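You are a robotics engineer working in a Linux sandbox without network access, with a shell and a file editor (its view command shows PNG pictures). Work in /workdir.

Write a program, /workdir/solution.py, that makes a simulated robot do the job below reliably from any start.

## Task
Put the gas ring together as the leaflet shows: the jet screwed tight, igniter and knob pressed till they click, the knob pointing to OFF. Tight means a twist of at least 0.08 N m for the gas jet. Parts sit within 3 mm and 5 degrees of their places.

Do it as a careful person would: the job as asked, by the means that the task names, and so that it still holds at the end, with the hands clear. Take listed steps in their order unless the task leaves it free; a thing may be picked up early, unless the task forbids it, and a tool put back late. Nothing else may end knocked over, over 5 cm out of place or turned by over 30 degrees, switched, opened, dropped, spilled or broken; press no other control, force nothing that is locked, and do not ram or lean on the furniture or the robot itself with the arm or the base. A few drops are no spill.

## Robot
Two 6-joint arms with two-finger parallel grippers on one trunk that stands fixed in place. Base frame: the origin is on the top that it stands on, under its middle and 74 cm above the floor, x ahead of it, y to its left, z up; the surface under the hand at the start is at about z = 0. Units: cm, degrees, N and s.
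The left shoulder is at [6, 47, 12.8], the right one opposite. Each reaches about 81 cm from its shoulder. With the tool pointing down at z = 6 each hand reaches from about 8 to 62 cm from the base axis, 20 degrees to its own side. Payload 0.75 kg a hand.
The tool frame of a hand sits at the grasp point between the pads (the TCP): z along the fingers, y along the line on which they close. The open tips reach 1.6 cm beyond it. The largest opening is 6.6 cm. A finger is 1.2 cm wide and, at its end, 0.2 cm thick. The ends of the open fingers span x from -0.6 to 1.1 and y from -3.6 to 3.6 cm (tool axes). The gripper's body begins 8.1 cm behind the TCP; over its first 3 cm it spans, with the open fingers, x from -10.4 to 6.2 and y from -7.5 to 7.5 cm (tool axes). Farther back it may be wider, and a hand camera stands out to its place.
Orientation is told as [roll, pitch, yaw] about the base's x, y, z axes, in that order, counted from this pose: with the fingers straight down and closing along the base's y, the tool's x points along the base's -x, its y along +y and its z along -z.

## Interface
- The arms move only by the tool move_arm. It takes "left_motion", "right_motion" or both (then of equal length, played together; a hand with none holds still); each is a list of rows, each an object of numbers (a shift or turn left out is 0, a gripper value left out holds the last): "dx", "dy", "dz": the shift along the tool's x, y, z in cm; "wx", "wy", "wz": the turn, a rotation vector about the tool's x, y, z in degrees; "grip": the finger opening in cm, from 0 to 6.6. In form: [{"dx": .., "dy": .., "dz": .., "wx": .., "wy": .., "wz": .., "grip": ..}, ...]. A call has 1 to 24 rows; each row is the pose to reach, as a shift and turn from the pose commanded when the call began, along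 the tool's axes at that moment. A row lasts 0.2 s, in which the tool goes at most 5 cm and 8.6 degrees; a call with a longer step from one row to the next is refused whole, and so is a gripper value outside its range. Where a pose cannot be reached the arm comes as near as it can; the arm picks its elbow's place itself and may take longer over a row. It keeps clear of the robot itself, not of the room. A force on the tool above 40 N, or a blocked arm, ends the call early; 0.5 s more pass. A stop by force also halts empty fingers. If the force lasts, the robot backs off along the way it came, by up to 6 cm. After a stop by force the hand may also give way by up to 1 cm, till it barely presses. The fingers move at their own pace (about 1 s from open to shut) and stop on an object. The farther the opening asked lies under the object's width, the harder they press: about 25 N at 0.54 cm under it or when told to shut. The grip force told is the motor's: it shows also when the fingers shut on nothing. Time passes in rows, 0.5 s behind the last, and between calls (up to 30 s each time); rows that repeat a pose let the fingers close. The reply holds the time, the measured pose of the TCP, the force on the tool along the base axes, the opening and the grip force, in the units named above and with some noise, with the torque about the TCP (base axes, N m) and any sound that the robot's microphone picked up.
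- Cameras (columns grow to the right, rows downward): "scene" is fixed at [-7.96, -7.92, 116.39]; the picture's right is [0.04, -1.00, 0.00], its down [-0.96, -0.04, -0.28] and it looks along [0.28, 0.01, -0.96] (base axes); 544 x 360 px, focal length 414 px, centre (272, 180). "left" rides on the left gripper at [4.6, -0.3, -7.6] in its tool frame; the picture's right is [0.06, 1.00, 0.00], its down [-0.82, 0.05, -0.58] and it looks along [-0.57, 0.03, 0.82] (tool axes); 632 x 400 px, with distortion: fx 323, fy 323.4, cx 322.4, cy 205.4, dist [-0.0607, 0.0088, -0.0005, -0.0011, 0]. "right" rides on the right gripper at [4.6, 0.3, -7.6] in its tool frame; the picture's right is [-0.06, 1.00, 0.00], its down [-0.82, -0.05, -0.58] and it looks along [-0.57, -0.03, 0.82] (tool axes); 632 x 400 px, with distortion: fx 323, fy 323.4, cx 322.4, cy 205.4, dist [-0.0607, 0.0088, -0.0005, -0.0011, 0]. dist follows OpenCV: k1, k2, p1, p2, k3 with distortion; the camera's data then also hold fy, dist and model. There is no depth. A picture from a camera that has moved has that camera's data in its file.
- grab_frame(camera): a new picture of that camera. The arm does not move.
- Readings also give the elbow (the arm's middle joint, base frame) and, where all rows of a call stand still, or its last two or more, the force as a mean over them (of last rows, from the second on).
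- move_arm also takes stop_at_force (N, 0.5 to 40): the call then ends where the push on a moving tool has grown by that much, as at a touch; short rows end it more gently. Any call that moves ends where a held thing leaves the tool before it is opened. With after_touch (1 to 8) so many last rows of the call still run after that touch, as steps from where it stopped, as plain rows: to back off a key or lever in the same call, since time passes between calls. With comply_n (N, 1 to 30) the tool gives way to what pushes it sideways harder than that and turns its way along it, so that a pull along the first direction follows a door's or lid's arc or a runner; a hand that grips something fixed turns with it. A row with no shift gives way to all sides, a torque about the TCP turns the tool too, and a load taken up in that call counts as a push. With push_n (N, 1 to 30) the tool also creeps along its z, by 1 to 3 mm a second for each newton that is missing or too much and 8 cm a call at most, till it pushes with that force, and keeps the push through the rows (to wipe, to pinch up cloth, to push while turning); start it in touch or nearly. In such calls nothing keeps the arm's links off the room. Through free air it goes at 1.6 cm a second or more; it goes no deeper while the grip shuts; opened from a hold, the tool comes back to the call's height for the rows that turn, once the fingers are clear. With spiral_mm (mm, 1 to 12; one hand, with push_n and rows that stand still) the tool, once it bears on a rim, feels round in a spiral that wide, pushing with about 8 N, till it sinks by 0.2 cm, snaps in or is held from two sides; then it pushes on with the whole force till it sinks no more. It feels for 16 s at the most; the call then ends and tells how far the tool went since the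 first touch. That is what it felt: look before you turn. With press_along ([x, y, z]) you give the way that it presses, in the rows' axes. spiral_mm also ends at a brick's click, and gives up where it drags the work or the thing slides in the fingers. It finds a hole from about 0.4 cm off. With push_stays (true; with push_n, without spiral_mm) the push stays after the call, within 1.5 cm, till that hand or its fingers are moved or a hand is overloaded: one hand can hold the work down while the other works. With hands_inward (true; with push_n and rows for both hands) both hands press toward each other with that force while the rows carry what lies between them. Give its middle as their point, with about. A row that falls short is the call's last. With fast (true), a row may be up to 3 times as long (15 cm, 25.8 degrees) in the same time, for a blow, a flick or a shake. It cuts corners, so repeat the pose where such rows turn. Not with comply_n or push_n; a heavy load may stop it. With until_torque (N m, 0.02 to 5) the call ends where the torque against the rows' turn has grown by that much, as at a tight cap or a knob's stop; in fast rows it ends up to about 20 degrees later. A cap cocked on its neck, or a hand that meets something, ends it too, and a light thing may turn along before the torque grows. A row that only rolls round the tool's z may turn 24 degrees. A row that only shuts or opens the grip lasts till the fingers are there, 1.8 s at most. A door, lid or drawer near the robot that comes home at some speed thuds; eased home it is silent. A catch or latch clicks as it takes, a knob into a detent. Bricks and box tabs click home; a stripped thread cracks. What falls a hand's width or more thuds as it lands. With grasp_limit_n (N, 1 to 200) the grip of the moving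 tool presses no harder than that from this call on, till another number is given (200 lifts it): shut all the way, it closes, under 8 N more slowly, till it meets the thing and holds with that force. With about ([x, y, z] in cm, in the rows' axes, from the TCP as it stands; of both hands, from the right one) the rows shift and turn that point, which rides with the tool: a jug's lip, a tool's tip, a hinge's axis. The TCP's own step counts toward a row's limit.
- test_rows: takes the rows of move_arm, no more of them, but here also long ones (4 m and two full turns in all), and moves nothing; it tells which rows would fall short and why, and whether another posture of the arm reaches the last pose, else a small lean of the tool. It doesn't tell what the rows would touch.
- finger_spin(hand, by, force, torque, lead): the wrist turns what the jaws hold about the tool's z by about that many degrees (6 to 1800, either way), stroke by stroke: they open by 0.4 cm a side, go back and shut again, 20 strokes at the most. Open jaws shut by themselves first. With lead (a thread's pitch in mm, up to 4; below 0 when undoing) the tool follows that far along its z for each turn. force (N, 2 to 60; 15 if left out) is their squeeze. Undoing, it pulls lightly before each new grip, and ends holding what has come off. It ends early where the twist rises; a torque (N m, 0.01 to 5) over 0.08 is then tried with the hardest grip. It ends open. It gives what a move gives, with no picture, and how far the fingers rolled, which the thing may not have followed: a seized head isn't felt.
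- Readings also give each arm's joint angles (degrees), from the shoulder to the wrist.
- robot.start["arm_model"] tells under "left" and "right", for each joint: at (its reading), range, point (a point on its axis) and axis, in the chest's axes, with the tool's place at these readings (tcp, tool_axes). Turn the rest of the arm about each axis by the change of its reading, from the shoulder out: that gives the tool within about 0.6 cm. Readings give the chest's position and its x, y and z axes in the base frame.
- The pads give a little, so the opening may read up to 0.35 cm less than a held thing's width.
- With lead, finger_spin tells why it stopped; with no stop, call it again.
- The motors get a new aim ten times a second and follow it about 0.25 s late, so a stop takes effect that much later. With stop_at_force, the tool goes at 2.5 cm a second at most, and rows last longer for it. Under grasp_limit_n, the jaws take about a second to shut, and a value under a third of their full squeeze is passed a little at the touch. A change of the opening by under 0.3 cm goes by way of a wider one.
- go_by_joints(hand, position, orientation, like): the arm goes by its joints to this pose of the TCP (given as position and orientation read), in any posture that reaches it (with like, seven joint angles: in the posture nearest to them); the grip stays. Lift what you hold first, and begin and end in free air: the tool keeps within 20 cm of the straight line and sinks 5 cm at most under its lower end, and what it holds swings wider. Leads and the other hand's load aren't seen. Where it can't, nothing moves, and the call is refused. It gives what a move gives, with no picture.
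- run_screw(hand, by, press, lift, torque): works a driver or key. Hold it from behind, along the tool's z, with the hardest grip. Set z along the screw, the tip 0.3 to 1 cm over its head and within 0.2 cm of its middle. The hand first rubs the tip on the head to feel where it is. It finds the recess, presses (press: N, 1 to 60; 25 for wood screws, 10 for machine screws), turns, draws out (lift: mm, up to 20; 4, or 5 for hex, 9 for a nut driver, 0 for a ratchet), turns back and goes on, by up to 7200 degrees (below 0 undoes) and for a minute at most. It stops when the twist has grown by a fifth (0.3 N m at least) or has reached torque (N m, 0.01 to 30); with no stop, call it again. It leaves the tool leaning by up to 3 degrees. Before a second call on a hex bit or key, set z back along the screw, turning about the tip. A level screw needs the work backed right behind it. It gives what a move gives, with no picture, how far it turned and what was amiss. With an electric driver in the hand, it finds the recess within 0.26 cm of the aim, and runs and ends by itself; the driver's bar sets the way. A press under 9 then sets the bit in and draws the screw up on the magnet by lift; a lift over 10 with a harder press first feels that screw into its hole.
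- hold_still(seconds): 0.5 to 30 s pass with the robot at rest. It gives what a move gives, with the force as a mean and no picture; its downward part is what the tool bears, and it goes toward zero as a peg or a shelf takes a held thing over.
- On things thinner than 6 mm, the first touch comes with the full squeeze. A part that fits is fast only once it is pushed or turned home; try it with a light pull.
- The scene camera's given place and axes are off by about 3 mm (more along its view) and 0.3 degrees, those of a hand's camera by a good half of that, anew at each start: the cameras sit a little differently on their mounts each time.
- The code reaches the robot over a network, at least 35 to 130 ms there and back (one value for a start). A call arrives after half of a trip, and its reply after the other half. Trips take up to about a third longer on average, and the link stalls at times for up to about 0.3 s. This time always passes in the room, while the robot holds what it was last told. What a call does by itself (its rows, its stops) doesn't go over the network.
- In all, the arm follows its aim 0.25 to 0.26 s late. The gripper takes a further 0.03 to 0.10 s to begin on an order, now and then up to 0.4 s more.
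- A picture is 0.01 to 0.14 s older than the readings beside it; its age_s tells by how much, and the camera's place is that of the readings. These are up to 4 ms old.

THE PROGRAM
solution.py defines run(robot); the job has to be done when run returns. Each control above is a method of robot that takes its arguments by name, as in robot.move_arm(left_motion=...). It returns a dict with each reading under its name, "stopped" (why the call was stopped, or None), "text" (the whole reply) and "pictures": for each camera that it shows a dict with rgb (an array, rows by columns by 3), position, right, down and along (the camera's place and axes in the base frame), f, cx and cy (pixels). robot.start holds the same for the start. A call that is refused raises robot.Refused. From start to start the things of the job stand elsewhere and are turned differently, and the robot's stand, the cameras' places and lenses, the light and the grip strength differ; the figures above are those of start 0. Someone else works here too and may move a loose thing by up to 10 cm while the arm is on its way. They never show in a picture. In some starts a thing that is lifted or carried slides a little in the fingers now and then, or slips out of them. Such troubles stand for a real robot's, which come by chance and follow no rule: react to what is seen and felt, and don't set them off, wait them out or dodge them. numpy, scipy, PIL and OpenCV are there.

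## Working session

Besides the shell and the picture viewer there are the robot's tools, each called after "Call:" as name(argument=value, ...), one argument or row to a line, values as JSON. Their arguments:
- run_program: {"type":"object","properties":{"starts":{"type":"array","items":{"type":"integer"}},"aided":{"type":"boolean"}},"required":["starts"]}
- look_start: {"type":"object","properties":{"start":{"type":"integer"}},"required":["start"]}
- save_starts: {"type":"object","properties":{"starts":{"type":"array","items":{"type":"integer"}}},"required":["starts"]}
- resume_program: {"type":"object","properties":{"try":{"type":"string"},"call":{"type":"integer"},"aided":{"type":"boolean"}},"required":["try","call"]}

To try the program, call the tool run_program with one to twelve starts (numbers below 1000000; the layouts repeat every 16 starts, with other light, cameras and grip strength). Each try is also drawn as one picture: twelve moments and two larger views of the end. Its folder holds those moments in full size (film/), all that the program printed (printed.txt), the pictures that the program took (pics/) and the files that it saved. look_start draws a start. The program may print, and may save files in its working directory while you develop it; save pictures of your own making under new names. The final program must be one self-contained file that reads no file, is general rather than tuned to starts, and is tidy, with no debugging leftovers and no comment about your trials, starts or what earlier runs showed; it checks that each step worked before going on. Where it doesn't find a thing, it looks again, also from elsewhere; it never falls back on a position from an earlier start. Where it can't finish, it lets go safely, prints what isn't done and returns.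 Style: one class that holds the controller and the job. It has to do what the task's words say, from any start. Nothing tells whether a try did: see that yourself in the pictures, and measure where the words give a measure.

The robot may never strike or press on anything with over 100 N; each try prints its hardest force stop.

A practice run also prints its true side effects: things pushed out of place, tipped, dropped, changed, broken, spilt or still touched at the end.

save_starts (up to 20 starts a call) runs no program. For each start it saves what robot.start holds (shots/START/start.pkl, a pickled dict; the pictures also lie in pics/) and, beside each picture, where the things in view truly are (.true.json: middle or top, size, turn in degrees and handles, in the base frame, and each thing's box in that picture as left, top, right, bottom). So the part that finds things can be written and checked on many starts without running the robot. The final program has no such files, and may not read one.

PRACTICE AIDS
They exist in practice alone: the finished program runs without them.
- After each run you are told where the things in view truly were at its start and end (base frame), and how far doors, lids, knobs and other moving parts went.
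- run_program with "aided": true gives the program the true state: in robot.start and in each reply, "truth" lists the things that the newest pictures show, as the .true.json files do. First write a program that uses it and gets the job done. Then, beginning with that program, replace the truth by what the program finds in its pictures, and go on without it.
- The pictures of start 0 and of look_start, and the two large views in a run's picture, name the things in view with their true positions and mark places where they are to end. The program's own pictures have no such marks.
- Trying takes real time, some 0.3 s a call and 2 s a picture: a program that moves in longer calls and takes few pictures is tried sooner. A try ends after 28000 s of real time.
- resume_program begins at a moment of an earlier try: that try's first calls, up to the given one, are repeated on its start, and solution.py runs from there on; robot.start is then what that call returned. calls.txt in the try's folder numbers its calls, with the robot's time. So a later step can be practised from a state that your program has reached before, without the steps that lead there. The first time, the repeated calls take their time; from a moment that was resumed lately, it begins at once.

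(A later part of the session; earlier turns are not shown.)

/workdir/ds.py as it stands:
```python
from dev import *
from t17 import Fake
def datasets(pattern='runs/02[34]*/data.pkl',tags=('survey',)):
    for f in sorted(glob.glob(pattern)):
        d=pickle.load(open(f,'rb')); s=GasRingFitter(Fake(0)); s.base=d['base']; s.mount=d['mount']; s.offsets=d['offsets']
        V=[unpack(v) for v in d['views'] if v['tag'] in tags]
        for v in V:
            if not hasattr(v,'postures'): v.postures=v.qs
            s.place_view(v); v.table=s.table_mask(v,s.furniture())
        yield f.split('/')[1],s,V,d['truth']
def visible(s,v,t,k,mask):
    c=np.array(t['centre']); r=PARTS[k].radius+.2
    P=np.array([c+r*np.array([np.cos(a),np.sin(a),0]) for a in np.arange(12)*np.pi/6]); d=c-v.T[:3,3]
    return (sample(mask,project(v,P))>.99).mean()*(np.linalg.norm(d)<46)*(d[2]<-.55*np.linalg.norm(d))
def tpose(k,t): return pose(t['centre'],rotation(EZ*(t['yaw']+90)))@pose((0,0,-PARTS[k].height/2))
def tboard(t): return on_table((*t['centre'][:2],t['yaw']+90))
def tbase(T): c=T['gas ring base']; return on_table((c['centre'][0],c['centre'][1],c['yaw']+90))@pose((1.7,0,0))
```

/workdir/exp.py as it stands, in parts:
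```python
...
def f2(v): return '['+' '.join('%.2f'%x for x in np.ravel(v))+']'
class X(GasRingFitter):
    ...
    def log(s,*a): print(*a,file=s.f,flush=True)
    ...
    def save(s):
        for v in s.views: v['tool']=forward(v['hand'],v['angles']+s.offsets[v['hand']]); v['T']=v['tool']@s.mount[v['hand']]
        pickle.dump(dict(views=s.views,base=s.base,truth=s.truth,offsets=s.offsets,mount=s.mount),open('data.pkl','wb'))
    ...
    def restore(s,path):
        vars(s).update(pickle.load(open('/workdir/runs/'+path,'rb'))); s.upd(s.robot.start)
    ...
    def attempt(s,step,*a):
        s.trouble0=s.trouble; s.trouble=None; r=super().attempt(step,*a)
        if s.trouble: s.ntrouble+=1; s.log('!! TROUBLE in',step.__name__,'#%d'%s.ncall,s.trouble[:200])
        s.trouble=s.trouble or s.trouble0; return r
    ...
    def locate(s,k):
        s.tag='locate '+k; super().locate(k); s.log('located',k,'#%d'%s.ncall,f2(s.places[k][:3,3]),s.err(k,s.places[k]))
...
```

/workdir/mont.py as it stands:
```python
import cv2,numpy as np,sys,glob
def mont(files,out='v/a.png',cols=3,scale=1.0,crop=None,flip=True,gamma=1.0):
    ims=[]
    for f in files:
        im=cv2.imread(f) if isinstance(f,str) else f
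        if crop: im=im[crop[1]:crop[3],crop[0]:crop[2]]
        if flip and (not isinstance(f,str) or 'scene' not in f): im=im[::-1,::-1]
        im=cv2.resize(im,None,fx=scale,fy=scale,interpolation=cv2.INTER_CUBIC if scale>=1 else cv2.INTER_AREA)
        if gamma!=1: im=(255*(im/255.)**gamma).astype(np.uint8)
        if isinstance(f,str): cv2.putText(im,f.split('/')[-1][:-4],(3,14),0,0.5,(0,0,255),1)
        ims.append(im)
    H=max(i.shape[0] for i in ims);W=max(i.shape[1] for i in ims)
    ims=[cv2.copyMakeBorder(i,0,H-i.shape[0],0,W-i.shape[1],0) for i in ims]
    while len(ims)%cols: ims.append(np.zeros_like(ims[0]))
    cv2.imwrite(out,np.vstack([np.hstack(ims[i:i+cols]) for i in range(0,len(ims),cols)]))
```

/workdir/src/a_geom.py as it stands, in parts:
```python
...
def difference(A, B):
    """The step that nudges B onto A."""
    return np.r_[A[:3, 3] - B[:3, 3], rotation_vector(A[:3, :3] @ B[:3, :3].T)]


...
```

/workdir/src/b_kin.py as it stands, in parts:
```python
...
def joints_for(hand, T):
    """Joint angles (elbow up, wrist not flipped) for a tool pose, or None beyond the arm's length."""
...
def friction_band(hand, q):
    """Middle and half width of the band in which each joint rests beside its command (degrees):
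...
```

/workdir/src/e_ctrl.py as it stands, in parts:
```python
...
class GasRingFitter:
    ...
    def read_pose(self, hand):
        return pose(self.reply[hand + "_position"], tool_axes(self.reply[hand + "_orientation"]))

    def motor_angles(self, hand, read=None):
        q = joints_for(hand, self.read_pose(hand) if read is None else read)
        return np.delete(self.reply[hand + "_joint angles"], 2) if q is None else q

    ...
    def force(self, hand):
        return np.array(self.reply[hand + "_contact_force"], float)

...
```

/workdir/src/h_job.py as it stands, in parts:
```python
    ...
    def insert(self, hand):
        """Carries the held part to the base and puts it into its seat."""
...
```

```bash
cd /workdir; cat src/h_job.py; cat exp.py
```

```text
    # ------------------------------------------------------------ taking and leaving parts

    def approach(self, name, plan, level=None):
        """Brings the open fingers round the part, and looks at it twice on the way.
        With level, the part is known to stand with these axes."""
        hand, T = plan.hand, self.places[name] @ plan.tool
        up = self.way_up(T)
        self.travel(hand, shifted(T, HOVER * up), plan.hold.opening)
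        for height, distance, tries in ((1.9, 1.3, 3), (0, 0.4, 3)):
            view = self.look(hand)
            start = self.slid_to_fit(name, self.places[name], view, distance)[1]
            fit = self.refine(name, start, [view], (0.3, 0.3, 0.12, *[0.1 if level else 2] * 2, 3))
            if fit.quality < 0.4:
                raise Trouble("the %s is not where it was" % name)
            self.places[name] = fit.T
            T = fit.T @ plan.tool
            if not self.glide(hand, shifted(T, height * up), 0.5 if height == 0 else 1.0) or self.tool(hand)[2, 3] > T[2, 3] + height + 0.45:
                raise Trouble("the %s hand met something on its way down" % hand)
            self.steer(hand, shifted(T, height * up), plan.hold.pad, 0.08, 0.12 if height == 0 else 0.4, tries)

    def shut_on(self, hand, grip):
        """Shuts the fingers. True if they stop at the width of this grip; else they open again."""
        if abs(self.set_grip(hand, 0) + 0.13 - grip.width) < 0.3 + 0.02 * grip.width:
            return True
        self.set_grip(hand, grip.opening)
        return False

    def pick(self, name, plan):
        """Grips the part, lifts it and sees how it sits in the fingers."""
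        hand, grip = plan.hand, plan.hold
        self.approach(name, plan)
        self.missed.append((hand, self.tool(hand)[:3, 1]))
        if not self.shut_on(hand, grip):
            raise Trouble("the fingers did not close on the %s" % name)
        origin = self.places.pop(name)
        in_tool = inverse(self.tool(hand)) @ origin
        in_tool[1, 3] -= apply(in_tool @ plan.tool, grip.pad)[1]
        self.load[hand] = Record(name=name, hold=grip, in_tool=in_tool, origin=origin)
        self.handled.add(name)
        self.clicked.discard(name)
        if not self.glide(hand, shifted(self.tool(hand), 3 * EZ)):
            raise Trouble("the %s did not come up" % name)
        self.measure_load(hand, self.look(hand))

    def lower(self, hand, goal):
        """Goes down to the tool pose goal in short steps. Returns how far above it the hand has come to rest."""
        def above():
            return self.tool(hand)[2, 3] - goal[2, 3]

        aim = max(above() - 0.65, -0.15)
        going = self.glide(hand, shifted(goal, aim * EZ), 0.3)
        while going and above() - aim < 0.33 and aim > -0.1:
            step = min(0.35, aim + 0.15)
            going, aim = self.push(hand, step), aim - step
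        return above()

    def withdraw(self, hand, height=3.5):
        """Takes the hand up and off what lies between its fingers."""
        if self.command_known[hand]:
            self.glide(hand, shifted(self.tool(hand), height * self.way_up(self.tool(hand))))
        else:
            self.push(hand, -height - 0.5, 1.0)
            self.relax(hand)

    def release(self, hand):
        if self.command_known[hand]:
            self.relax(hand)
        load, self.load[hand] = self.load[hand], None
        self.places[load.name] = self.tool(hand) @ load.in_tool
        self.set_grip(hand, min(load.hold.width + 0.8, WIDE))
        self.withdraw(hand)

    def bring(self, hand, goals, height):
        """Carries the held part to that height over the best of the goals. Returns the pose that it is to have there."""
        load = self.load[hand]
        ending = self.plan_ending(hand, load.name, inverse(load.in_tool), load.hold, goals)
        if ending is None:
            raise Trouble("the %s cannot be set down as it is held" % load.name)
        self.travel(hand, shifted(ending.pose @ inverse(load.in_tool), height * EZ))
        return ending.pose

    def set_down(self, hand, goals):
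        """Sets the held part down in a free place."""
        load, place = self.load[hand], self.bring(hand, goals, 2.8)
        self.measure_load(hand, self.look(hand))
        goal = place @ inverse(load.in_tool)
        self.glide(hand, shifted(goal, 0.7 * EZ))
        self.lower(hand, shifted(goal, -0.6 * EZ))
        self.release(hand)

    # ------------------------------------------------------------ fitting parts

    def seat(self, name):
        return self.base @ pose(PARTS[name].seat)

    def offset(self, name, T=None):
        """How far the part is from its seat: sideways, in height, in tilt and in turn."""
        off = inverse(self.seat(name)) @ (self.places[name] if T is None else T)
        turn = 0 if PARTS[name].round else min(abs(wrap(heading(off[:2, 0]) - turn)) for turn in PARTS[name].turns)
        return Record(aside=np.linalg.norm(apply(off, PARTS[name].middle)[:2]), above=off[2, 3], tilt=tilt_of(off), turn=turn)

    def levelled(self, name):
        """The pose of a part that sits in its seat, freed of the errors in height and tilt."""
        off = inverse(self.seat(name)) @ self.places[name]
        return self.seat(name) @ on_table((*apply(off, PARTS[name].middle)[:2], heading(off[:2, 0])))

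    def in_place(self, name):
        off = self.offset(name)
        if name in CLICKING:
            return name in self.clicked and off.aside < 0.3 and off.above < 0.35 and off.turn < 3.5
        return off.aside < 0.22 and off.above < LOOSE.get(name, 0) + 0.22 and off.tilt < (6 if name == JET else 3.5) and off.turn < 3.2

    def see_both(self, hand):
        """Measures the held part and the base in one picture. Returns the base's pose as it shows there;
        behind the bowl, which may hide it, the base is taken to stand where it was last seen."""
        view = self.look(hand)
        self.measure_load(hand, view)
        seen = self.measure_base(view)
        if seen is None and self.load[hand].name != BOWL:
            raise Trouble("the base does not show")
        return self.base if seen is None else seen

    def line_up(self, hand, on_base):
        """Steers the held part to just above the mouth of its seat. Returns the tool's pose with the part at on_base."""
        load, entry = self.load[hand], PARTS[self.load[hand].name].entry
        for height, within in ((0.65, 0.08), (0.3, 0.05), (0.3, 0.05)):
            target = self.see_both(hand) @ on_base
            goal, miss = target @ inverse(load.in_tool), difference(self.tool(hand) @ load.in_tool, target)
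            if miss[2] > entry + height + 0.6 or np.linalg.norm(miss[3:5]) > 1.5 or np.linalg.norm(miss[:2]) > 0.5:
                self.glide(hand, shifted(goal, (entry + height + 0.2) * EZ))
            self.steer(hand, shifted(goal, (entry + height) * EZ), load.in_tool[:3, 3], within, 0.2)
            if height < 0.5 and np.linalg.norm(miss[:2]) < 0.3:
                break
        return goal

    def feel_for_seat(self, hand, force):
        """Lets the part, which bears on a rim, feel round for its way down."""
        down = -self.command[hand][2, :3]
        self.play(hand, [self.command[hand]] * 2, push_n=force, spiral_mm=4, press_along=down.tolist())

    def press_home(self, hand, on_base):
        """Lowers the held part into its seat. True if it has clicked there, or is seen to sit."""
        load = self.load[hand]
        name, goal = load.name, shifted(self.line_up(hand, on_base), LOOSE.get(load.name, 0) * EZ)
        self.heard = ""
        if self.lower(hand, goal) > PARTS[name].home and "snap" not in self.heard:
            self.feel_for_seat(hand, 5)
        if name in CLICKING:
            for _ in range(5):
                if "snap" in self.heard or self.tool(hand)[2, 3] > goal[2, 3] + 0.35 or not self.push(hand, 0.25):
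                    break
            if "snap" in self.heard:
                self.clicked.add(name)
            return name in self.clicked
        seen = self.see_both(hand)
        off = self.offset(name, self.base @ inverse(seen) @ self.tool(hand) @ load.in_tool)
        return off.aside < (0.35 if name == JET else 0.6) and off.above < LOOSE.get(name, 0) + PARTS[name].home + 0.03

    def insert(self, hand):
        """Carries the held part to the base and puts it into its seat."""
        name, entry = self.load[hand].name, PARTS[self.load[hand].name].entry
        aim = self.seat(name)
        if name in GUIDES:
            aim = shifted(aim, 0.5 * (self.places[GUIDES[name]] - aim)[:3, 3] * (1, 1, 0))
        on_base = inverse(self.base) @ self.bring(hand, [aim], entry + 2.3)
        for _ in range(3):
            if self.press_home(hand, on_base):
                self.release(hand)
                self.inspect(name, [self.look(hand)])
                return
            self.withdraw(hand, entry + 1.0)
        raise Trouble("the %s does not go into its seat" % name)

    def carry(self, name):
        """Takes the part to its seat or, where one grip cannot do that, to a better place."""
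        start, seat = self.places[name], self.seat(name)
        plan = self.plan_move(name, start, [seat], limit=8.5)
        detour = None if plan else self.plan_detour(name, start, seat)
        plan = plan or detour or self.plan_move(name, start, [seat], limit=18)
        if plan is None:
            raise Trouble("the %s cannot be gripped where it lies" % name)
        self.pick(name, plan)
        if detour:
            self.set_down(plan.hand, [plan.goal])
        else:
            self.insert(plan.hand)

    def twist_jet(self, hand, degrees, step, **options):
        """One stroke: the wrist winds back, the fingers centre and shut on the jet, turn and open.
        Returns how far they turned, and whether the torque stopped them."""
        if not self.command_known[hand]:
            self.relax(hand)
        self.roll(hand, SIDE[hand] * self.joints(hand)[5] - STROKE / 2, 23)
        T = self.tool(hand)
        self.steer(hand, shifted(T, apply(self.places[JET], SPINNING.point) - apply(T, SPINNING.pad)), SPINNING.pad, 0.1, 0.15, 3)
        if not self.shut_on(hand, SPINNING):
            raise Trouble("the fingers did not close on the gas jet")
        before = self.joints(hand)[5]
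        held = not self.roll(hand, degrees, step, **options)
        self.set_grip(hand, SPINNING.width + 1.0)
        return abs(self.joints(hand)[5] - before), held

    def screw_jet(self):
        """Turns the jet, which rests on its stub, until it withstands the twist in one fresh grip after another.
        A stop by torque swings the wrist back a little, so the last strokes have none. True if the jet is then seen to be down."""
        above = np.clip(self.offset(JET).above, 0, LOOSE[JET])
        self.places[JET] = shifted(self.seat(JET), above * EZ)
        plan = self.plan_move(JET, self.places[JET], [self.places[JET]], [SPINNING], 25)
        if plan is None:
            raise Trouble("no hand can stand over the gas jet")
        hand, firm, held, done = plan.hand, 0, False, 0.0
        self.approach(JET, plan, True)
        for _ in range(16):
            if held:
                degrees, held = self.twist_jet(hand, 24, 3, until_torque=TIGHT)
                firm = firm + 1 if held else 0
            else:
                degrees, held = self.twist_jet(hand, STROKE, 12, until_torque=0.06)
            done += degrees
            self.places[JET] = shifted(self.seat(JET), max(above - LOOSE[JET] * done / THREAD, 0) * EZ)
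            if firm >= (2 if done > 0.9 * THREAD else 4):
                break
        for _ in range(2):
            self.twist_jet(hand, 15, 7.5)
        self.withdraw(hand)
        self.inspect(JET, [self.look(hand)])
        return firm >= 2 and self.offset(JET).above < 0.2

    # ------------------------------------------------------------ the job

    def attempt(self, step, *arguments):
        """Runs a step. Returns its result, or None if it ran into trouble."""
        try:
            return step(*arguments)
        except (Trouble, self.robot.Refused) as trouble:
            self.trouble = str(trouble)
            return None

    def put_aside(self, hand):
        """Frees the hand: it puts what it holds back where it was, or in a spare place."""
        load = self.load[hand]
        self.attempt(self.withdraw, hand, 2.0)
        if self.load[hand] and not self.over_base(load.origin):
            self.attempt(self.set_down, hand, [load.origin])
        if self.load[hand]:
            turns = [turned(EZ, turn) for turn in range(0, 360, 360 if PARTS[load.name].round else 30)]
            self.attempt(self.set_down, hand, [spot @ T for spot in itertools.islice(self.spare_places(load.name), 12) for T in turns])
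        if self.load[hand]:
            self.attempt(self.relax, hand)
            self.attempt(self.lower, hand, shifted(self.tool(hand), -self.tool(hand)[2, 3] * EZ))
        if self.load[hand]:
            self.attempt(self.release, hand)

    def recover(self):
        for hand in HANDS:
            if self.load[hand]:
                self.put_aside(hand)
            elif self.gap(hand, [self.joints(hand)], self.carried(hand), self.obstacles()) < 1.2:
                self.attempt(self.withdraw, hand)
        if self.base_lost:
            self.attempt(self.find_base)

    def try_part(self, name):
        """One go at a step of the leaflet. True if the step is then done."""
        self.locate(name)
        if not self.in_place(name):
            self.carry(name)
        return self.in_place(name) and (name != JET or self.screw_jet())

    def assemble(self, name):
        self.missed, self.searches = [], 0
        for _ in range(10):
            if self.attempt(self.try_part, name):
                self.fitted.append(name)
                self.places[name] = self.levelled(name)
                return True
            self.recover()
        return False

    def get_ready(self):
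        self.find_base()
        self.calibrate()
        self.survey()
        return True

    def still_in_place(self, name):
        self.locate(name)
        return self.in_place(name)

    def run(self):
        if any(self.attempt(self.get_ready) for _ in range(3)) and all(self.assemble(name) for name in PARTS):
            for name in (COVER, SUPPORT):
                if not self.attempt(self.still_in_place, name):
                    self.fitted.remove(name)
                    self.assemble(name)
        for hand in HANDS:
            self.attempt(self.park, hand)
        undone = [name for name in PARTS if name not in self.fitted]
        print("Not fitted: %s (%s)." % (", ".join(undone), self.trouble) if undone else "The gas ring is put together.")
import sys; sys.path.insert(0,'/workdir')
from dev import *
import copy,traceback
def f2(v): return '['+' '.join('%.2f'%x for x in np.ravel(v))+']'
class X(GasRingFitter):
    KEEP='offsets mount command command_known pushed lenses busy base wall boards places load fitted handled clicked missed ncall truth'.split()
    def __init__(s,robot):
        s.f=open('log.txt','w'); s.views=[]; s.truth={}; s.tag=''; s.ncall=0; s.t0=time.time(); s.upd(robot.start); super().__init__(robot)
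    LIMIT=2000; TROUBLES=7; ntrouble=0
    def guard(s):
        if time.time()-s.t0>s.LIMIT or s.ntrouble>s.TROUBLES or os.path.exists('/workdir/STOP'): raise SystemError('dev guard')
    def log(s,*a): print(*a,file=s.f,flush=True)
    def upd(s,r):
        for t in r.get('truth') or []: s.truth[t['name']+('L' if t['name']=='blue board' and t['centre'][1]>5 else '')]=t
    def note(s,r):
        s.ncall+=1; s.upd(r); s.guard()
        ex=[l[:230] for l in r['text'].split('\n') if not l.startswith(('left_','right_','right j','left j','chest','time','stops so','hardest','truth'))]
        if ex and 'torque grew' not in str(ex): s.log('    #%d t=%.1f'%(s.ncall,r['time_s']),ex)
        return super().note(r)
    def grab(s,camera):
        s.ncall+=1; r=s.robot.grab_frame(camera=camera); s.upd(r); s.inview=[t['name'] for t in r.get('truth') or []]; return make_view(r['pictures'][camera])
    def look(s,h):
        v=super().look(h); v.tag=s.tag; v.call=s.ncall; v.truth=copy.deepcopy(s.truth); v.inview=s.inview
        v.state=pickle.dumps(dict(base=s.base,places=s.places,fitted=s.fitted,boards=s.boards,load={k:l and (l.name,l.in_tool,l.hold.pad,l.hold.width) for k,l in s.load.items()}))
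        s.views.append(pack(v)); s.last=v; return v
    def save(s):
        for v in s.views: v['tool']=forward(v['hand'],v['angles']+s.offsets[v['hand']]); v['T']=v['tool']@s.mount[v['hand']]
        pickle.dump(dict(views=s.views,base=s.base,truth=s.truth,offsets=s.offsets,mount=s.mount),open('data.pkl','wb'))
    def true_base(s):
        c=s.truth['gas ring base']; return on_table((c['centre'][0],c['centre'][1],c['yaw']+90))@pose((1.7,0,0))
    def check(s,label):
        pickle.dump({k:getattr(s,k) for k in s.KEEP},open(f'state_{s.ncall}.pkl','wb')); s.log('CHECKPOINT',s.ncall,label,'t=%.0f real=%.0f'%(s.reply['time_s'],time.time()-s.t0))
    def restore(s,path):
        vars(s).update(pickle.load(open('/workdir/runs/'+path,'rb'))); s.upd(s.robot.start)
    def err(s,k,T):
        t=s.truth.get(k)
        if not t or T is None: return ''
        return 'err%s T%.0f/%s'%(f2(apply(T,PARTS[k].middle)-t['centre']),tilt_of(T),t['tilt'])+('' if PARTS[k].round else ' y%.0f'%wrap(heading(T[:2,0])-t['yaw']-90,90 if k==SUPPORT else 360))
    def rel(s,k):
        if k not in s.truth or 'gas ring base' not in s.truth: return ''
        t=s.truth[k]; c=s.truth['gas ring base']
        return 'TRUE %s y%s t%s'%(f2(apply(inverse(s.true_base()),t['centre'])-PARTS[k].middle-PARTS[k].seat),t['yaw']-c['yaw'],t['tilt'])
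    def off(s,k,T=None):
        o=inverse(s.seat(k))@(s.places[k] if T is None else T); return 'SEEN %s y%.1f t%.1f'%(f2(apply(o,PARTS[k].middle)-PARTS[k].middle),heading(o[:2,0]),tilt_of(o))
    def st(s,h): return '#%d F%s w%.2f'%(s.ncall,f2(s.force(h)),s.width(h))
    # wrappers
    def attempt(s,step,*a):
        s.trouble0=s.trouble; s.trouble=None; r=super().attempt(step,*a)
        if s.trouble: s.ntrouble+=1; s.log('!! TROUBLE in',step.__name__,'#%d'%s.ncall,s.trouble[:200])
        s.trouble=s.trouble or s.trouble0; return r
    def calibrate(s):
        s.tag='calib'; super().calibrate()
        if s.truth: s.log('calib',f2(difference(s.base,s.true_base())))
    def survey(s):
        s.tag='survey'; super().survey(); s.log('survey: wall-base %.1f boards %d'%(s.wall-s.base[1,3],len(s.boards)),'missing',[k for k in PARTS if k not in s.places])
        for k,T in s.places.items(): s.log('   ',k,f2(T[:3,3]),s.err(k,T))
    def assemble(s,k):
        s.check(k); return super().assemble(k)
    def locate(s,k):
        s.tag='locate '+k; super().locate(k); s.log('located',k,'#%d'%s.ncall,f2(s.places[k][:3,3]),s.err(k,s.places[k]))
    def examine(s,k,g,views):
        T=super().examine(k,g,views)
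        if T is None: s.log('  examine failed',k,'#%d'%s.ncall,len(views),f2(g[:3,3]),s.err(k,g))
        return T
    def search(s,k,*a):
        n=s.ncall; T=super().search(k,*a); s.log('  search',k,'#%d-%d'%(n,s.ncall),T is not None and f2(T[:3,3]),s.err(k,T)); return T
    def refine(s,k,*a,**kw):
        s.fit=super().refine(k,*a,**kw); return s.fit
    def approach(s,k,plan,*a):
        s.tag='approach '+k; s.log('approach',k,plan.hand,'tilt',plan.tilt,'cost %.1f'%plan.cost,'pad',plan.hold.pad[[0,2]],'goal',f2(plan.goal[:3,3]),'T%.0f'%tilt_of(plan.goal),'real=%.0f'%(time.time()-s.t0))
        try: super().approach(k,plan,*a)
        finally: s.log('  down q%.2f'%s.fit.quality,s.err(k,s.places[k]),'miss',f2(difference(s.tool(plan.hand),s.places[k]@plan.tool)),s.st(plan.hand))
    def measure_load(s,h,v):
        l=s.load[h]; old=l.in_tool; s.tag='held '+l.name
        try: s.fit=super().measure_load(h,v); return s.fit
        finally: s.log('  load q%.2f s%.2f'%(s.fit.quality,s.fit.share),f2(difference(l.in_tool@pose(PARTS[l.name].middle),old@pose(PARTS[l.name].middle))),s.err(l.name,v.tool@l.in_tool),s.st(h))
    def measure_base(s,v):
        old=s.base; T=super().measure_base(v); s.log('     base',T is not None and f2(difference(T,old))); return T
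    def see_both(s,h):
        seen=super().see_both(h); l=s.load[h]; s.log('     ',s.off(l.name,s.base@inverse(seen)@s.tool(h)@l.in_tool),s.rel(l.name)); return seen
    def line_up(s,h,ob):
        g=super().line_up(h,ob); l=s.load[h]; s.log('  lined up',f2(difference(s.tool(h)@l.in_tool,g@l.in_tool)),s.st(h)); return g
    def lower(s,h,g):
        r=super().lower(h,g); l=s.load[h]; s.log('  lowered %.2f'%r,f2(difference(s.tool(h)@l.in_tool,g@l.in_tool)),s.st(h),s.rel(l.name)); return r
    def feel_for_seat(s,h,f):
        T=s.tool(h); super().feel_for_seat(h,f); s.log('  SPIRAL',f2(difference(s.tool(h),T)),s.st(h),s.rel(s.load[h].name))
    def press_home(s,h,ob):
        r=super().press_home(h,ob); s.log('  press_home',r,s.st(h)); return r
    def twist_jet(s,h,*a,**k):
        r=super().twist_jet(h,*a,**k); s.log('  twist',a,'%.0f'%r[0],r[1],f2(apply(s.tool(h),SPINNING.pad)-apply(s.seat(JET),SPINNING.point)),'#%d'%s.ncall,s.rel(JET)[15:]); return r
    def inspect(s,k,views):
        try: return super().inspect(k,views)
        finally: s.log('INSPECT',k,'#%d q%.2f'%(s.ncall,s.fit.quality),s.off(k),s.rel(k),s.in_place(k))
def dev_run(robot,state=None,upto=None):
    s=X(robot)
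    try:
        if state:
            s.restore(state); s.get_ready=lambda: True
            asm=s.assemble; s.assemble=lambda k: k in s.fitted or asm(k)
        if upto:
            asm2=s.assemble; s.assemble=lambda k: list(PARTS).index(k)<=list(PARTS).index(upto) and asm2(k)
        s.run()
    except Exception: s.log(traceback.format_exc()); print(traceback.format_exc()[-600:])
    finally:
        s.log('END t=%.0f real=%.0f calls %d'%(s.reply['time_s'],time.time()-s.t0,s.ncall),s.fitted); s.save()
```

```bash
cd /workdir; sed -n '/CHECKPOINT 357/,$p' runs/029_start4/log.txt | cut -c1-260 | head -70; cat rv.py; cat dev.py; cat ed.py
```

```text
CHECKPOINT 357 pan support t=527 real=1003
located pan support #362 [43.82 30.48 0.82] err[-0.35 0.59 0.15] T4/3 y1
approach pan support left tilt -15 cost 1.4 pad [0.35 1.05] goal [37.02 -5.61 6.00] T0 real=1013
  down q0.76 err[-0.33 0.67 0.05] T4/3 y1 miss [-0.00 0.02 -0.10 -0.23 0.11 0.09] #370 F[-0.40 1.40 1.10] w6.17
  load q0.82 s0.90 [0.04 0.06 -0.09 -0.82 -0.59 0.06] err[-0.27 0.59 0.17] T4/4 y1 #373 F[2.40 -0.20 -7.00] w4.67
  load q0.72 s0.81 [-0.11 -0.01 0.07 1.37 -0.30 1.75] err[0.24 0.56 0.20] T2/2 y1 #375 F[-2.50 5.30 -7.50] w4.65
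     base [-0.05 0.02 0.07 -0.13 -0.16 0.17]
      SEEN [-0.24 -0.01 1.96] y-92.0 t1.7 TRUE [-0.20 -0.10 1.86] y88.0 t2
    #383 t=556.9 ['stopped in row 1 (left hand): the arm was blocked; the commanded pose is now the measured one']
!! TROUBLE in try_part #383 the left hand met something
    #386 t=560.7 ['stopped in row 5 (left hand): the arm was blocked; the commanded pose is now the measured one']
!! TROUBLE in set_down #386 the left arm was stopped on its way
    #388 t=570.5 ['stopped in row 5 (left hand): the arm was blocked; the commanded pose is now the measured one']
!! TROUBLE in set_down #388 the left arm was stopped on its way
  lowered 10.74 [-0.20 -0.38 10.78 -0.51 -0.46 -0.61] #404 F[1.00 -5.10 2.10] w4.63 TRUE [-1.40 2.20 0.26] y93.0 t1
     base [0.04 0.11 0.10 0.16 0.01 0.04]
INSPECT pan support #411 q0.82 SEEN [-1.44 2.02 0.12] y-87.7 t0.2 TRUE [-1.40 2.00 0.16] y92.0 t0 False
located pan support #411 [35.52 -3.50 6.12] err[0.22 0.50 -0.04] T0/0 y1
approach pan support right tilt 0 cost 0.8 pad [0.35 1.05] goal [36.99 -5.49 6.00] T0 real=1177
  down q0.75 err[0.20 0.46 -0.02] T0/0 y1 miss [0.04 0.02 -0.20 -0.60 0.35 -0.03] #423 F[0.80 2.00 0.20] w6.21
  load q0.77 s0.93 [-0.01 -0.05 0.03 0.03 -0.30 0.04] err[0.21 0.40 -0.01] T1/1 y1 #426 F[-1.00 -1.70 -7.00] w4.64
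  load q0.76 s0.94 [0.02 -0.01 0.00 -0.24 0.20 -0.01] err[0.22 0.47 0.02] T2/2 y1 #428 F[3.00 5.40 -5.90] w4.64
     base [-0.02 -0.07 0.01 0.06 -0.20 -0.24]
      SEEN [0.12 0.16 1.38] y-89.8 t2.2 TRUE [0.10 0.10 1.36] y90.0 t2
  load q0.73 s0.91 [-0.02 -0.00 -0.00 0.03 -0.61 -0.02] err[0.25 0.48 -0.01] T1/1 y1 #435 F[2.90 4.70 -6.20] w4.64
     base [0.06 0.02 -0.01 0.07 -0.20 -0.05]
      SEEN [-0.11 0.06 1.26] y-89.9 t0.4 TRUE [-0.10 0.00 1.26] y90.0 t1
  lined up [-0.04 0.01 0.80 -0.17 -0.17 0.26] #441 F[2.10 3.80 -7.30] w4.64
  lowered 0.19 [0.09 0.02 0.17 -0.00 0.25 -0.29] #443 F[-3.50 -6.60 12.40] w4.64 TRUE [0.00 0.00 0.16] y90.0 t0
  load q0.72 s0.89 [-0.01 0.01 0.00 -0.26 -0.18 -0.11] err[0.31 0.49 -0.04] T0/0 y0 #444 F[-3.50 -6.60 12.40] w4.64
     base [-0.00 0.03 -0.00 0.14 -0.25 -0.05]
      SEEN [0.12 0.01 0.16] y-90.1 t0.6 TRUE [0.00 0.00 0.16] y90.0 t0
  press_home True #444 F[-3.50 -6.60 12.40] w4.64
     base [0.02 0.04 0.02 0.04 -0.17 0.13]
INSPECT pan support #448 q0.77 SEEN [0.02 0.02 0.14] y-90.2 t0.2 TRUE [0.00 0.00 0.16] y90.0 t0 True
CHECKPOINT 448 control knob t=626 real=1266
located control knob #453 [39.11 15.82 0.97] err[-0.07 0.51 -0.08] T1/0 y1
approach control knob left tilt 10 cost 0.9 pad [0.35 1.05] goal [24.47 -5.66 6.20] T0 real=1283
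  down q0.75 err[-0.01 0.49 -0.06] T1/0 y1 miss [0.02 -0.02 0.09 0.04 0.23 -0.08] #462 F[0.20 -1.20 3.90] w3.24
  load q0.69 s0.90 [0.08 0.01 -0.02 -0.74 -0.48 -0.24] err[-0.13 0.54 -0.04] T0/0 y1 #465 F[0.10 -0.60 -1.30] w1.27
    #466 t=652.6 ['heard: thud', 'stopped in row 19 (left hand): the held thing left the tool; the commanded pose is now the measured one']
!! TROUBLE in try_part #466 the control knob slipped out of the fingers
  examine failed control knob #471 2 [26.57 11.86 0.00] err[0.17 -6.54 -1.05] T0/0 y-80
located control knob #475 [26.22 18.72 1.12] err[-0.18 0.35 0.07] T2/0 y0
approach control knob left tilt 10 cost 0.8 pad [0.35 1.05] goal [24.47 -5.66 6.20] T0 real=1344
  down q0.68 err[-0.14 0.33 0.01] T4/0 y1 miss [0.06 -0.03 0.04 -0.17 0.02 0.24] #484 F[1.00 0.30 2.80] w3.19
  load q0.70 s0.82 [0.03 0.01 -0.09 -0.16 -3.55 2.82] err[-0.11 0.46 0.14] T7/0 y1 #487 F[1.10 -0.30 -1.70] w1.31
  load q0.68 s0.84 [0.03 0.00 -0.14 -0.34 -0.16 0.13] err[0.29 0.32 0.27] T1/7 y1 #489 F[-1.30 5.90 -2.30] w1.31
     base [-0.05 -0.13 0.04 -0.15 -0.03 0.10]
      SEEN [-0.01 0.14 3.95] y-0.3 t0.6 TRUE [-0.10 0.10 3.75] y0.0 t7
  load q0.70 s0.83 [0.00 -0.00 -0.01 0.05 -0.33 0.11] err[0.27 0.37 0.33] T0/7 y1 #494 F[0.90 -6.00 0.70] w1.31
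     base [-0.02 0.10 0.08 -0.25 -0.04 -0.00]
      SEEN [-0.02 -0.08 1.79] y-0.1 t0.5 TRUE [-0.10 0.00 1.55] y0.0 t7
  lined up [0.02 -0.03 1.50 0.64 0.21 -0.04] #500 F[0.70 -2.50 0.70] w1.31
  lowered 0.59 [0.00 -0.09 0.59 -0.51 -0.12 -0.00] #503 F[1.10 -4.00 3.90] w1.31 TRUE [-0.10 0.00 0.45] y1.0 t8
    #504 t=704.8 ['the left tool went since the first touch: [0.06, 0.0, -0.36]', 'heard: snap', 'stopped in row 2 (left hand): it sank and bears again, or is held from two sides; the commanded pose is now the measured one']
  SPIRAL [0.08 0.00 -0.38 -0.28 -0.23 0.64] #504 F[-0.60 1.70 1.30] w1.31 TRUE [-0.00 0.00 0.05] y0.0 t1
  press_home True #504 F[-0.60 1.70 1.30] w1.31
     base [0.03 -0.00 0.04 -0.16 -0.05 0.02]
INSPECT control knob #508 q0.82 SEEN [-0.00 0.02 0.16] y-0.3 t0.1 TRUE [-0.00 0.00 0.05] y0.0 t0 True
     base [-0.04 -0.04 0.10 0.06 0.06 0.17]
INSPECT burner cover #512 q0.61 SEEN [0.09 0.15 0.05] y15.1 t1.0 TRUE [0.10 0.10 0.05] y227.0 t0 True
located burner cover #512 [36.96 -5.38 8.10] err[0.16 0.53 0.00] T1/0
     base [0.11 -0.00 0.07 -0.04 0.00 -0.26]
INSPECT pan support #516 q0.82 SEEN [0.00 0.08 0.16] y-90.1 t0.1 TRUE [0.00 0.00 0.16] y90.0 t0 True
located pan support #516 [37.00 -5.43 6.16] err[0.30 0.57 -0.00] T0/0 y1
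END t=731 real=1510 calls 518 ['gas jet', 'drip bowl', 'igniter', 'burner body', 'flame crown', 'burner cover', 'pan support', 'control knob']
from dev import *
from t17 import Fake
from ds import tpose,tbase
_D={}
def data(run):
    if run not in _D: _D[run]=pickle.load(open(glob.glob(f'/workdir/runs/{run}/data.pkl')[0],'rb'))
    return _D[run]
def at(run,call):
    """controller and view as they were at that call"""
    d=data(run); p=next(v for v in d['views'] if v['call']==call); s=GasRingFitter(Fake(0)); s.mount=d['mount']; s.offsets=d['offsets']
    v=unpack(p); st=pickle.loads(v.state); s.base=st['base']; s.places=st['places']; s.fitted=st['fitted']; s.boards=st['boards']
    s.load={h:l and Record(name=l[0],in_tool=l[1],hold=Record(pad=l[2],width=l[3])) for h,l in st['load'].items()}
    s.joints=lambda h: v.postures[h]
    for k in s.fitted:
        if k in s.places: s.places[k]=s.levelled(k)
    return s,v
def things(s,v):
    out=[(BASE,s.base)]+[(PARTS[k].solids,T) for k,T in s.places.items() if s.over_base(T)]
    l=s.load[v.hand]
    return out+([(PARTS[l.name].solids,v.tool@l.in_tool)] if l else [])
def raw(v,gamma=.7): return (255*(v.rgb[...,::-1]/255)**gamma).astype(np.uint8)
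def sheet(ims,out,cols=2):
    while len(ims)%cols: ims.append(np.zeros_like(ims[0]))
    cv2.imwrite(out,np.vstack([np.hstack(ims[i:i+cols]) for i in range(0,len(ims),cols)]))
import sys,json,glob,pickle,os,time
_src=''.join(open(_f).read() for _f in sorted(glob.glob('/workdir/src/[a-y]_*.py')))
open('/tmp/_all_%d.py'%os.getuid(),'w').write(_src)
exec(compile(_src,'/tmp/_all_%d.py'%os.getuid(),'exec'))
from mont import mont
np.set_printoptions(precision=2,suppress=True,linewidth=200)
def load(path):
    j=json.load(open(path+'.json')); j['rgb']=cv2.imread(path+'.png')[...,::-1]; return make_view(j)
def TT(p,o=(0,0,0)): return pose(p,tool_axes(o))
def overlay(view,items,scale=2,crop=None,gamma=.8,spacing=4,pad=.62):
    im=(255*(view.rgb[...,::-1]/255)**gamma).astype(np.uint8); alluv=[]; cols=[]
    for solids,T in items:
        C=inverse(view.T)@T
        e=visible_edges(solids,view,C,spacing)
        alluv.append(to_pixels(view,apply(C,e.points))); cols+=[(0,0,255) if a!=b else (0,255,0) for a,b in zip(e.behind,e.ahead)]
    uv=np.vstack(alluv) if alluv else np.zeros((0,2)); size=(int(im.shape[1]*scale),int(im.shape[0]*scale)); M=np.array([[scale,0,(scale-1)/2],[0,scale,(scale-1)/2]],float)
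    if crop:
        size=(crop,crop)
        c,w=((uv.min(0)+uv.max(0))/2,max((uv.max(0)-uv.min(0)).max()*pad,16)) if len(uv) else (np.array(im.shape[1::-1])/2,300)
        k=crop/2/w; M=np.array([[k,0,crop/2-c[0]*k],[0,k,crop/2-c[1]*k]])
    im=cv2.warpAffine(im,M,size,flags=cv2.INTER_CUBIC)
    for p,c in zip(uv@M[:,:2].T+M[:,2],cols): cv2.circle(im,tuple((p*16).astype(int)),14,c,-1,cv2.LINE_AA,4)
    return im
def pack(v):
    d=dict(vars(v)); d['rgb']=cv2.imencode('.png',v.rgb.astype(np.uint8))[1]; d['free']=cv2.imencode('.png',(v.free*255).astype(np.uint8))[1]; d['slopes']={}; return d
def unpack(d):
    d=dict(d); d['rgb']=cv2.imdecode(d['rgb'],1).astype(np.float32); d['free']=cv2.imdecode(d['free'],0).astype(np.float32)/255; d['slopes']={}; return Record(**d)
def sub(path,old,new,count=1):
    path='/workdir/src/'+path; s=open(path).read(); assert old in s,(path,old); open(path,'w').write(s.replace(old,new,count))
def between(path,a,b,new):
    path='/workdir/src/'+path; s=open(path).read(); i=s.index(a); j=s.index(b,i) if b else len(s); open(path,'w').write(s[:i]+new+s[j:])
```

```bash
cd /workdir; ls runs/029_start4 | head -30; sed -n 375,400p runs/029_start4/calls.txt | cut -c1-200; cat t48.py
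```

```text
calls.txt
data.pkl
film
film.png
log.txt
pics
printed.txt
solution.py
state_172.pkl
state_216.pkl
state_255.pkl
state_292.pkl
state_324.pkl
state_357.pkl
state_448.pkl
state_71.pkl
375 550.2 s grab_frame
376 551.3 s move_arm
377 552.0 s move_arm
378 552.7 s move_arm
379 553.5 s move_arm
380 554.2 s move_arm
381 555.0 s move_arm
382 555.7 s move_arm
383 556.9 s move_arm
384 558.1 s move_arm
385 558.8 s go_by_joints
386 560.7 s move_arm
387 568.6 s go_by_joints
388 570.5 s move_arm
389 571.2 s go_by_joints
390 572.4 s move_arm
391 573.3 s move_arm
392 574.3 s move_arm
393 575.2 s move_arm
394 576.2 s move_arm
395 577.2 s move_arm
396 578.1 s move_arm
397 579.0 s move_arm
398 580.0 s move_arm
399 580.9 s move_arm
400 581.9 s move_arm
from rv import *
import exp,dev
def relerr(v,s,seen,T,k=COVER):
    t=v.truth[k]; c=v.truth['gas ring base']; B=on_table((c['centre'][0],c['centre'][1],c['yaw']+90))@pose((1.7,0,0))
    return exp.f2(apply(inverse(seen)@T,PARTS[k].middle)-apply(inverse(B),t['centre']))+' t%.0f/%s'%(tilt_of(inverse(seen)@T),t['tilt'])
ims=[]
for run in ('026_start9','026_start2'):
  d=data(run); n=0
  for p in d['views']:
    s,v=at(run,p['call']); l=s.load[v.hand]
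    if COVER in s.places and s.over_base(s.places[COVER]) and not l and n<5 and to_pixels(v,apply(inverse(v.T),s.seat(COVER)[:3,3]))[0]>0 and np.linalg.norm(v.T[:3,3]-s.seat(COVER)[:3,3])<24:
        n+=1; s.places[COVER]=shifted(s.seat(COVER),(0,0,.1)); seen=s.measure_base(v)
        if seen is None: continue
        T=seen@inverse(s.base)@s.places[COVER]
        for T in (T,shifted(T,(.2,.2,.2)),s.slid_to_fit(COVER,T,v,.7)[1]):
            f=s.refine(COVER,T,[v],(.25,.25,.25,3,3,5)); print(run,p['call'],'q%.2f'%f.quality,relerr(v,s,seen,f.T))
        ims.append(overlay(v,[(PARTS[COVER].solids,f.T)],crop=400,gamma=.5,pad=.8,spacing=14))
    elif l and l.name==COVER and s.over_base(v.tool):
        try: f=s.measure_load(v.hand,v)
        except Trouble as e: print(p['call'],e); continue
        seen=s.measure_base(v)
        if seen is not None: print(run,p['call'],'HELD q%.2f'%f.quality,relerr(v,s,seen,f.T))
sheet(ims,'v/a.png',4)
```

```bash
cd /workdir; cat > solution.py <<'E'
import sys; sys.path.insert(0,'/workdir')
from exp import *
class Y(X):
    verbose=False
    def play(s,h,commands,*a,**k):
        q0=s.motor_angles(h); c=commands[-1]
        try: return super().play(h,commands,*a,**k)
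        finally:
            if s.verbose:
                q=s.motor_angles(h); qc=joints_for(h,c)
                s.log('      play#%d n%d'%(s.ncall,len(commands)),'meas-cmd',f2(difference(s.read_pose(h),c)),'q',f2(q),'dq',f2(q-qc) if qc is not None else None,'band',f2(friction_band(h,q)[0][1:3]),f2(friction_band(h,q)[1][1:3]),'F',f2(s.force(h)))
def run(robot):
    s=Y(robot)
    try:
        s.restore('029_start4/state_71.pkl'); s.locate(SUPPORT); s.verbose=True
        s.attempt(s.carry,SUPPORT)
    except Exception: s.log(traceback.format_exc())
    finally: s.save()
E
```

```text
(no output)
```

Call:
resume_program(
  try="029_start4",
  call=71,
  aided=true,
)

```text
start 4: the program ran to its end; ended at 164 s after 43 calls; force stops 0; side effects: none; picture: runs/031_start4/film.png
truly, at the start (base frame, cm): gas ring base middle [35.0, -6.0, 3.8], turned -90.0 degrees; drip bowl middle [49.2, -40.5, 1.9], turned -78.0 degrees; burner body middle [15.2, -12.4, 1.7], turned 177.0 degrees; flame crown middle [18.5, -24.0, 1.2], turned 72.0 degrees; burner cover middle [16.2, -34.9, 0.7], turned 121.0 degrees; pan support middle [44.3, 29.9, 2.9], turned 90.0 degrees; gas jet middle [17.4, 20.0, 0.9], turned 100.0 degrees; control knob middle [39.2, 15.3, 2.2], turned 59.0 degrees; blue board middle [35.9, -35.4, 0.5], turned -77.0 degrees; blue board middle [36.3, 27.2, 1.0], turned -100.0 degrees; leaflet middle [61.3, -6.1, 13.3], turned -90.0 degrees
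truly, at the end (base frame, cm): gas ring base middle [35.0, -6.0, 3.8], turned -90.0 degrees; drip bowl middle [49.2, -40.5, 1.9], turned -78.0 degrees; burner body middle [15.2, -12.4, 1.7], turned 177.0 degrees; flame crown middle [18.5, -24.0, 1.2], turned 72.0 degrees; burner cover middle [16.2, -34.9, 0.7], turned 121.0 degrees; pan support middle [36.7, -5.9, 8.4], turned 90.0 degrees; gas jet middle [17.4, 20.0, 0.9], turned 100.0 degrees; control knob middle [39.2, 15.3, 2.2], turned 59.0 degrees; blue board middle [35.9, -35.4, 0.5], turned -77.0 degrees; leaflet middle [61.3, -6.1, 13.3], turned -90.0 degrees; blue board middle [36.3, 27.2, 1.0], turned -100.0 degrees
```

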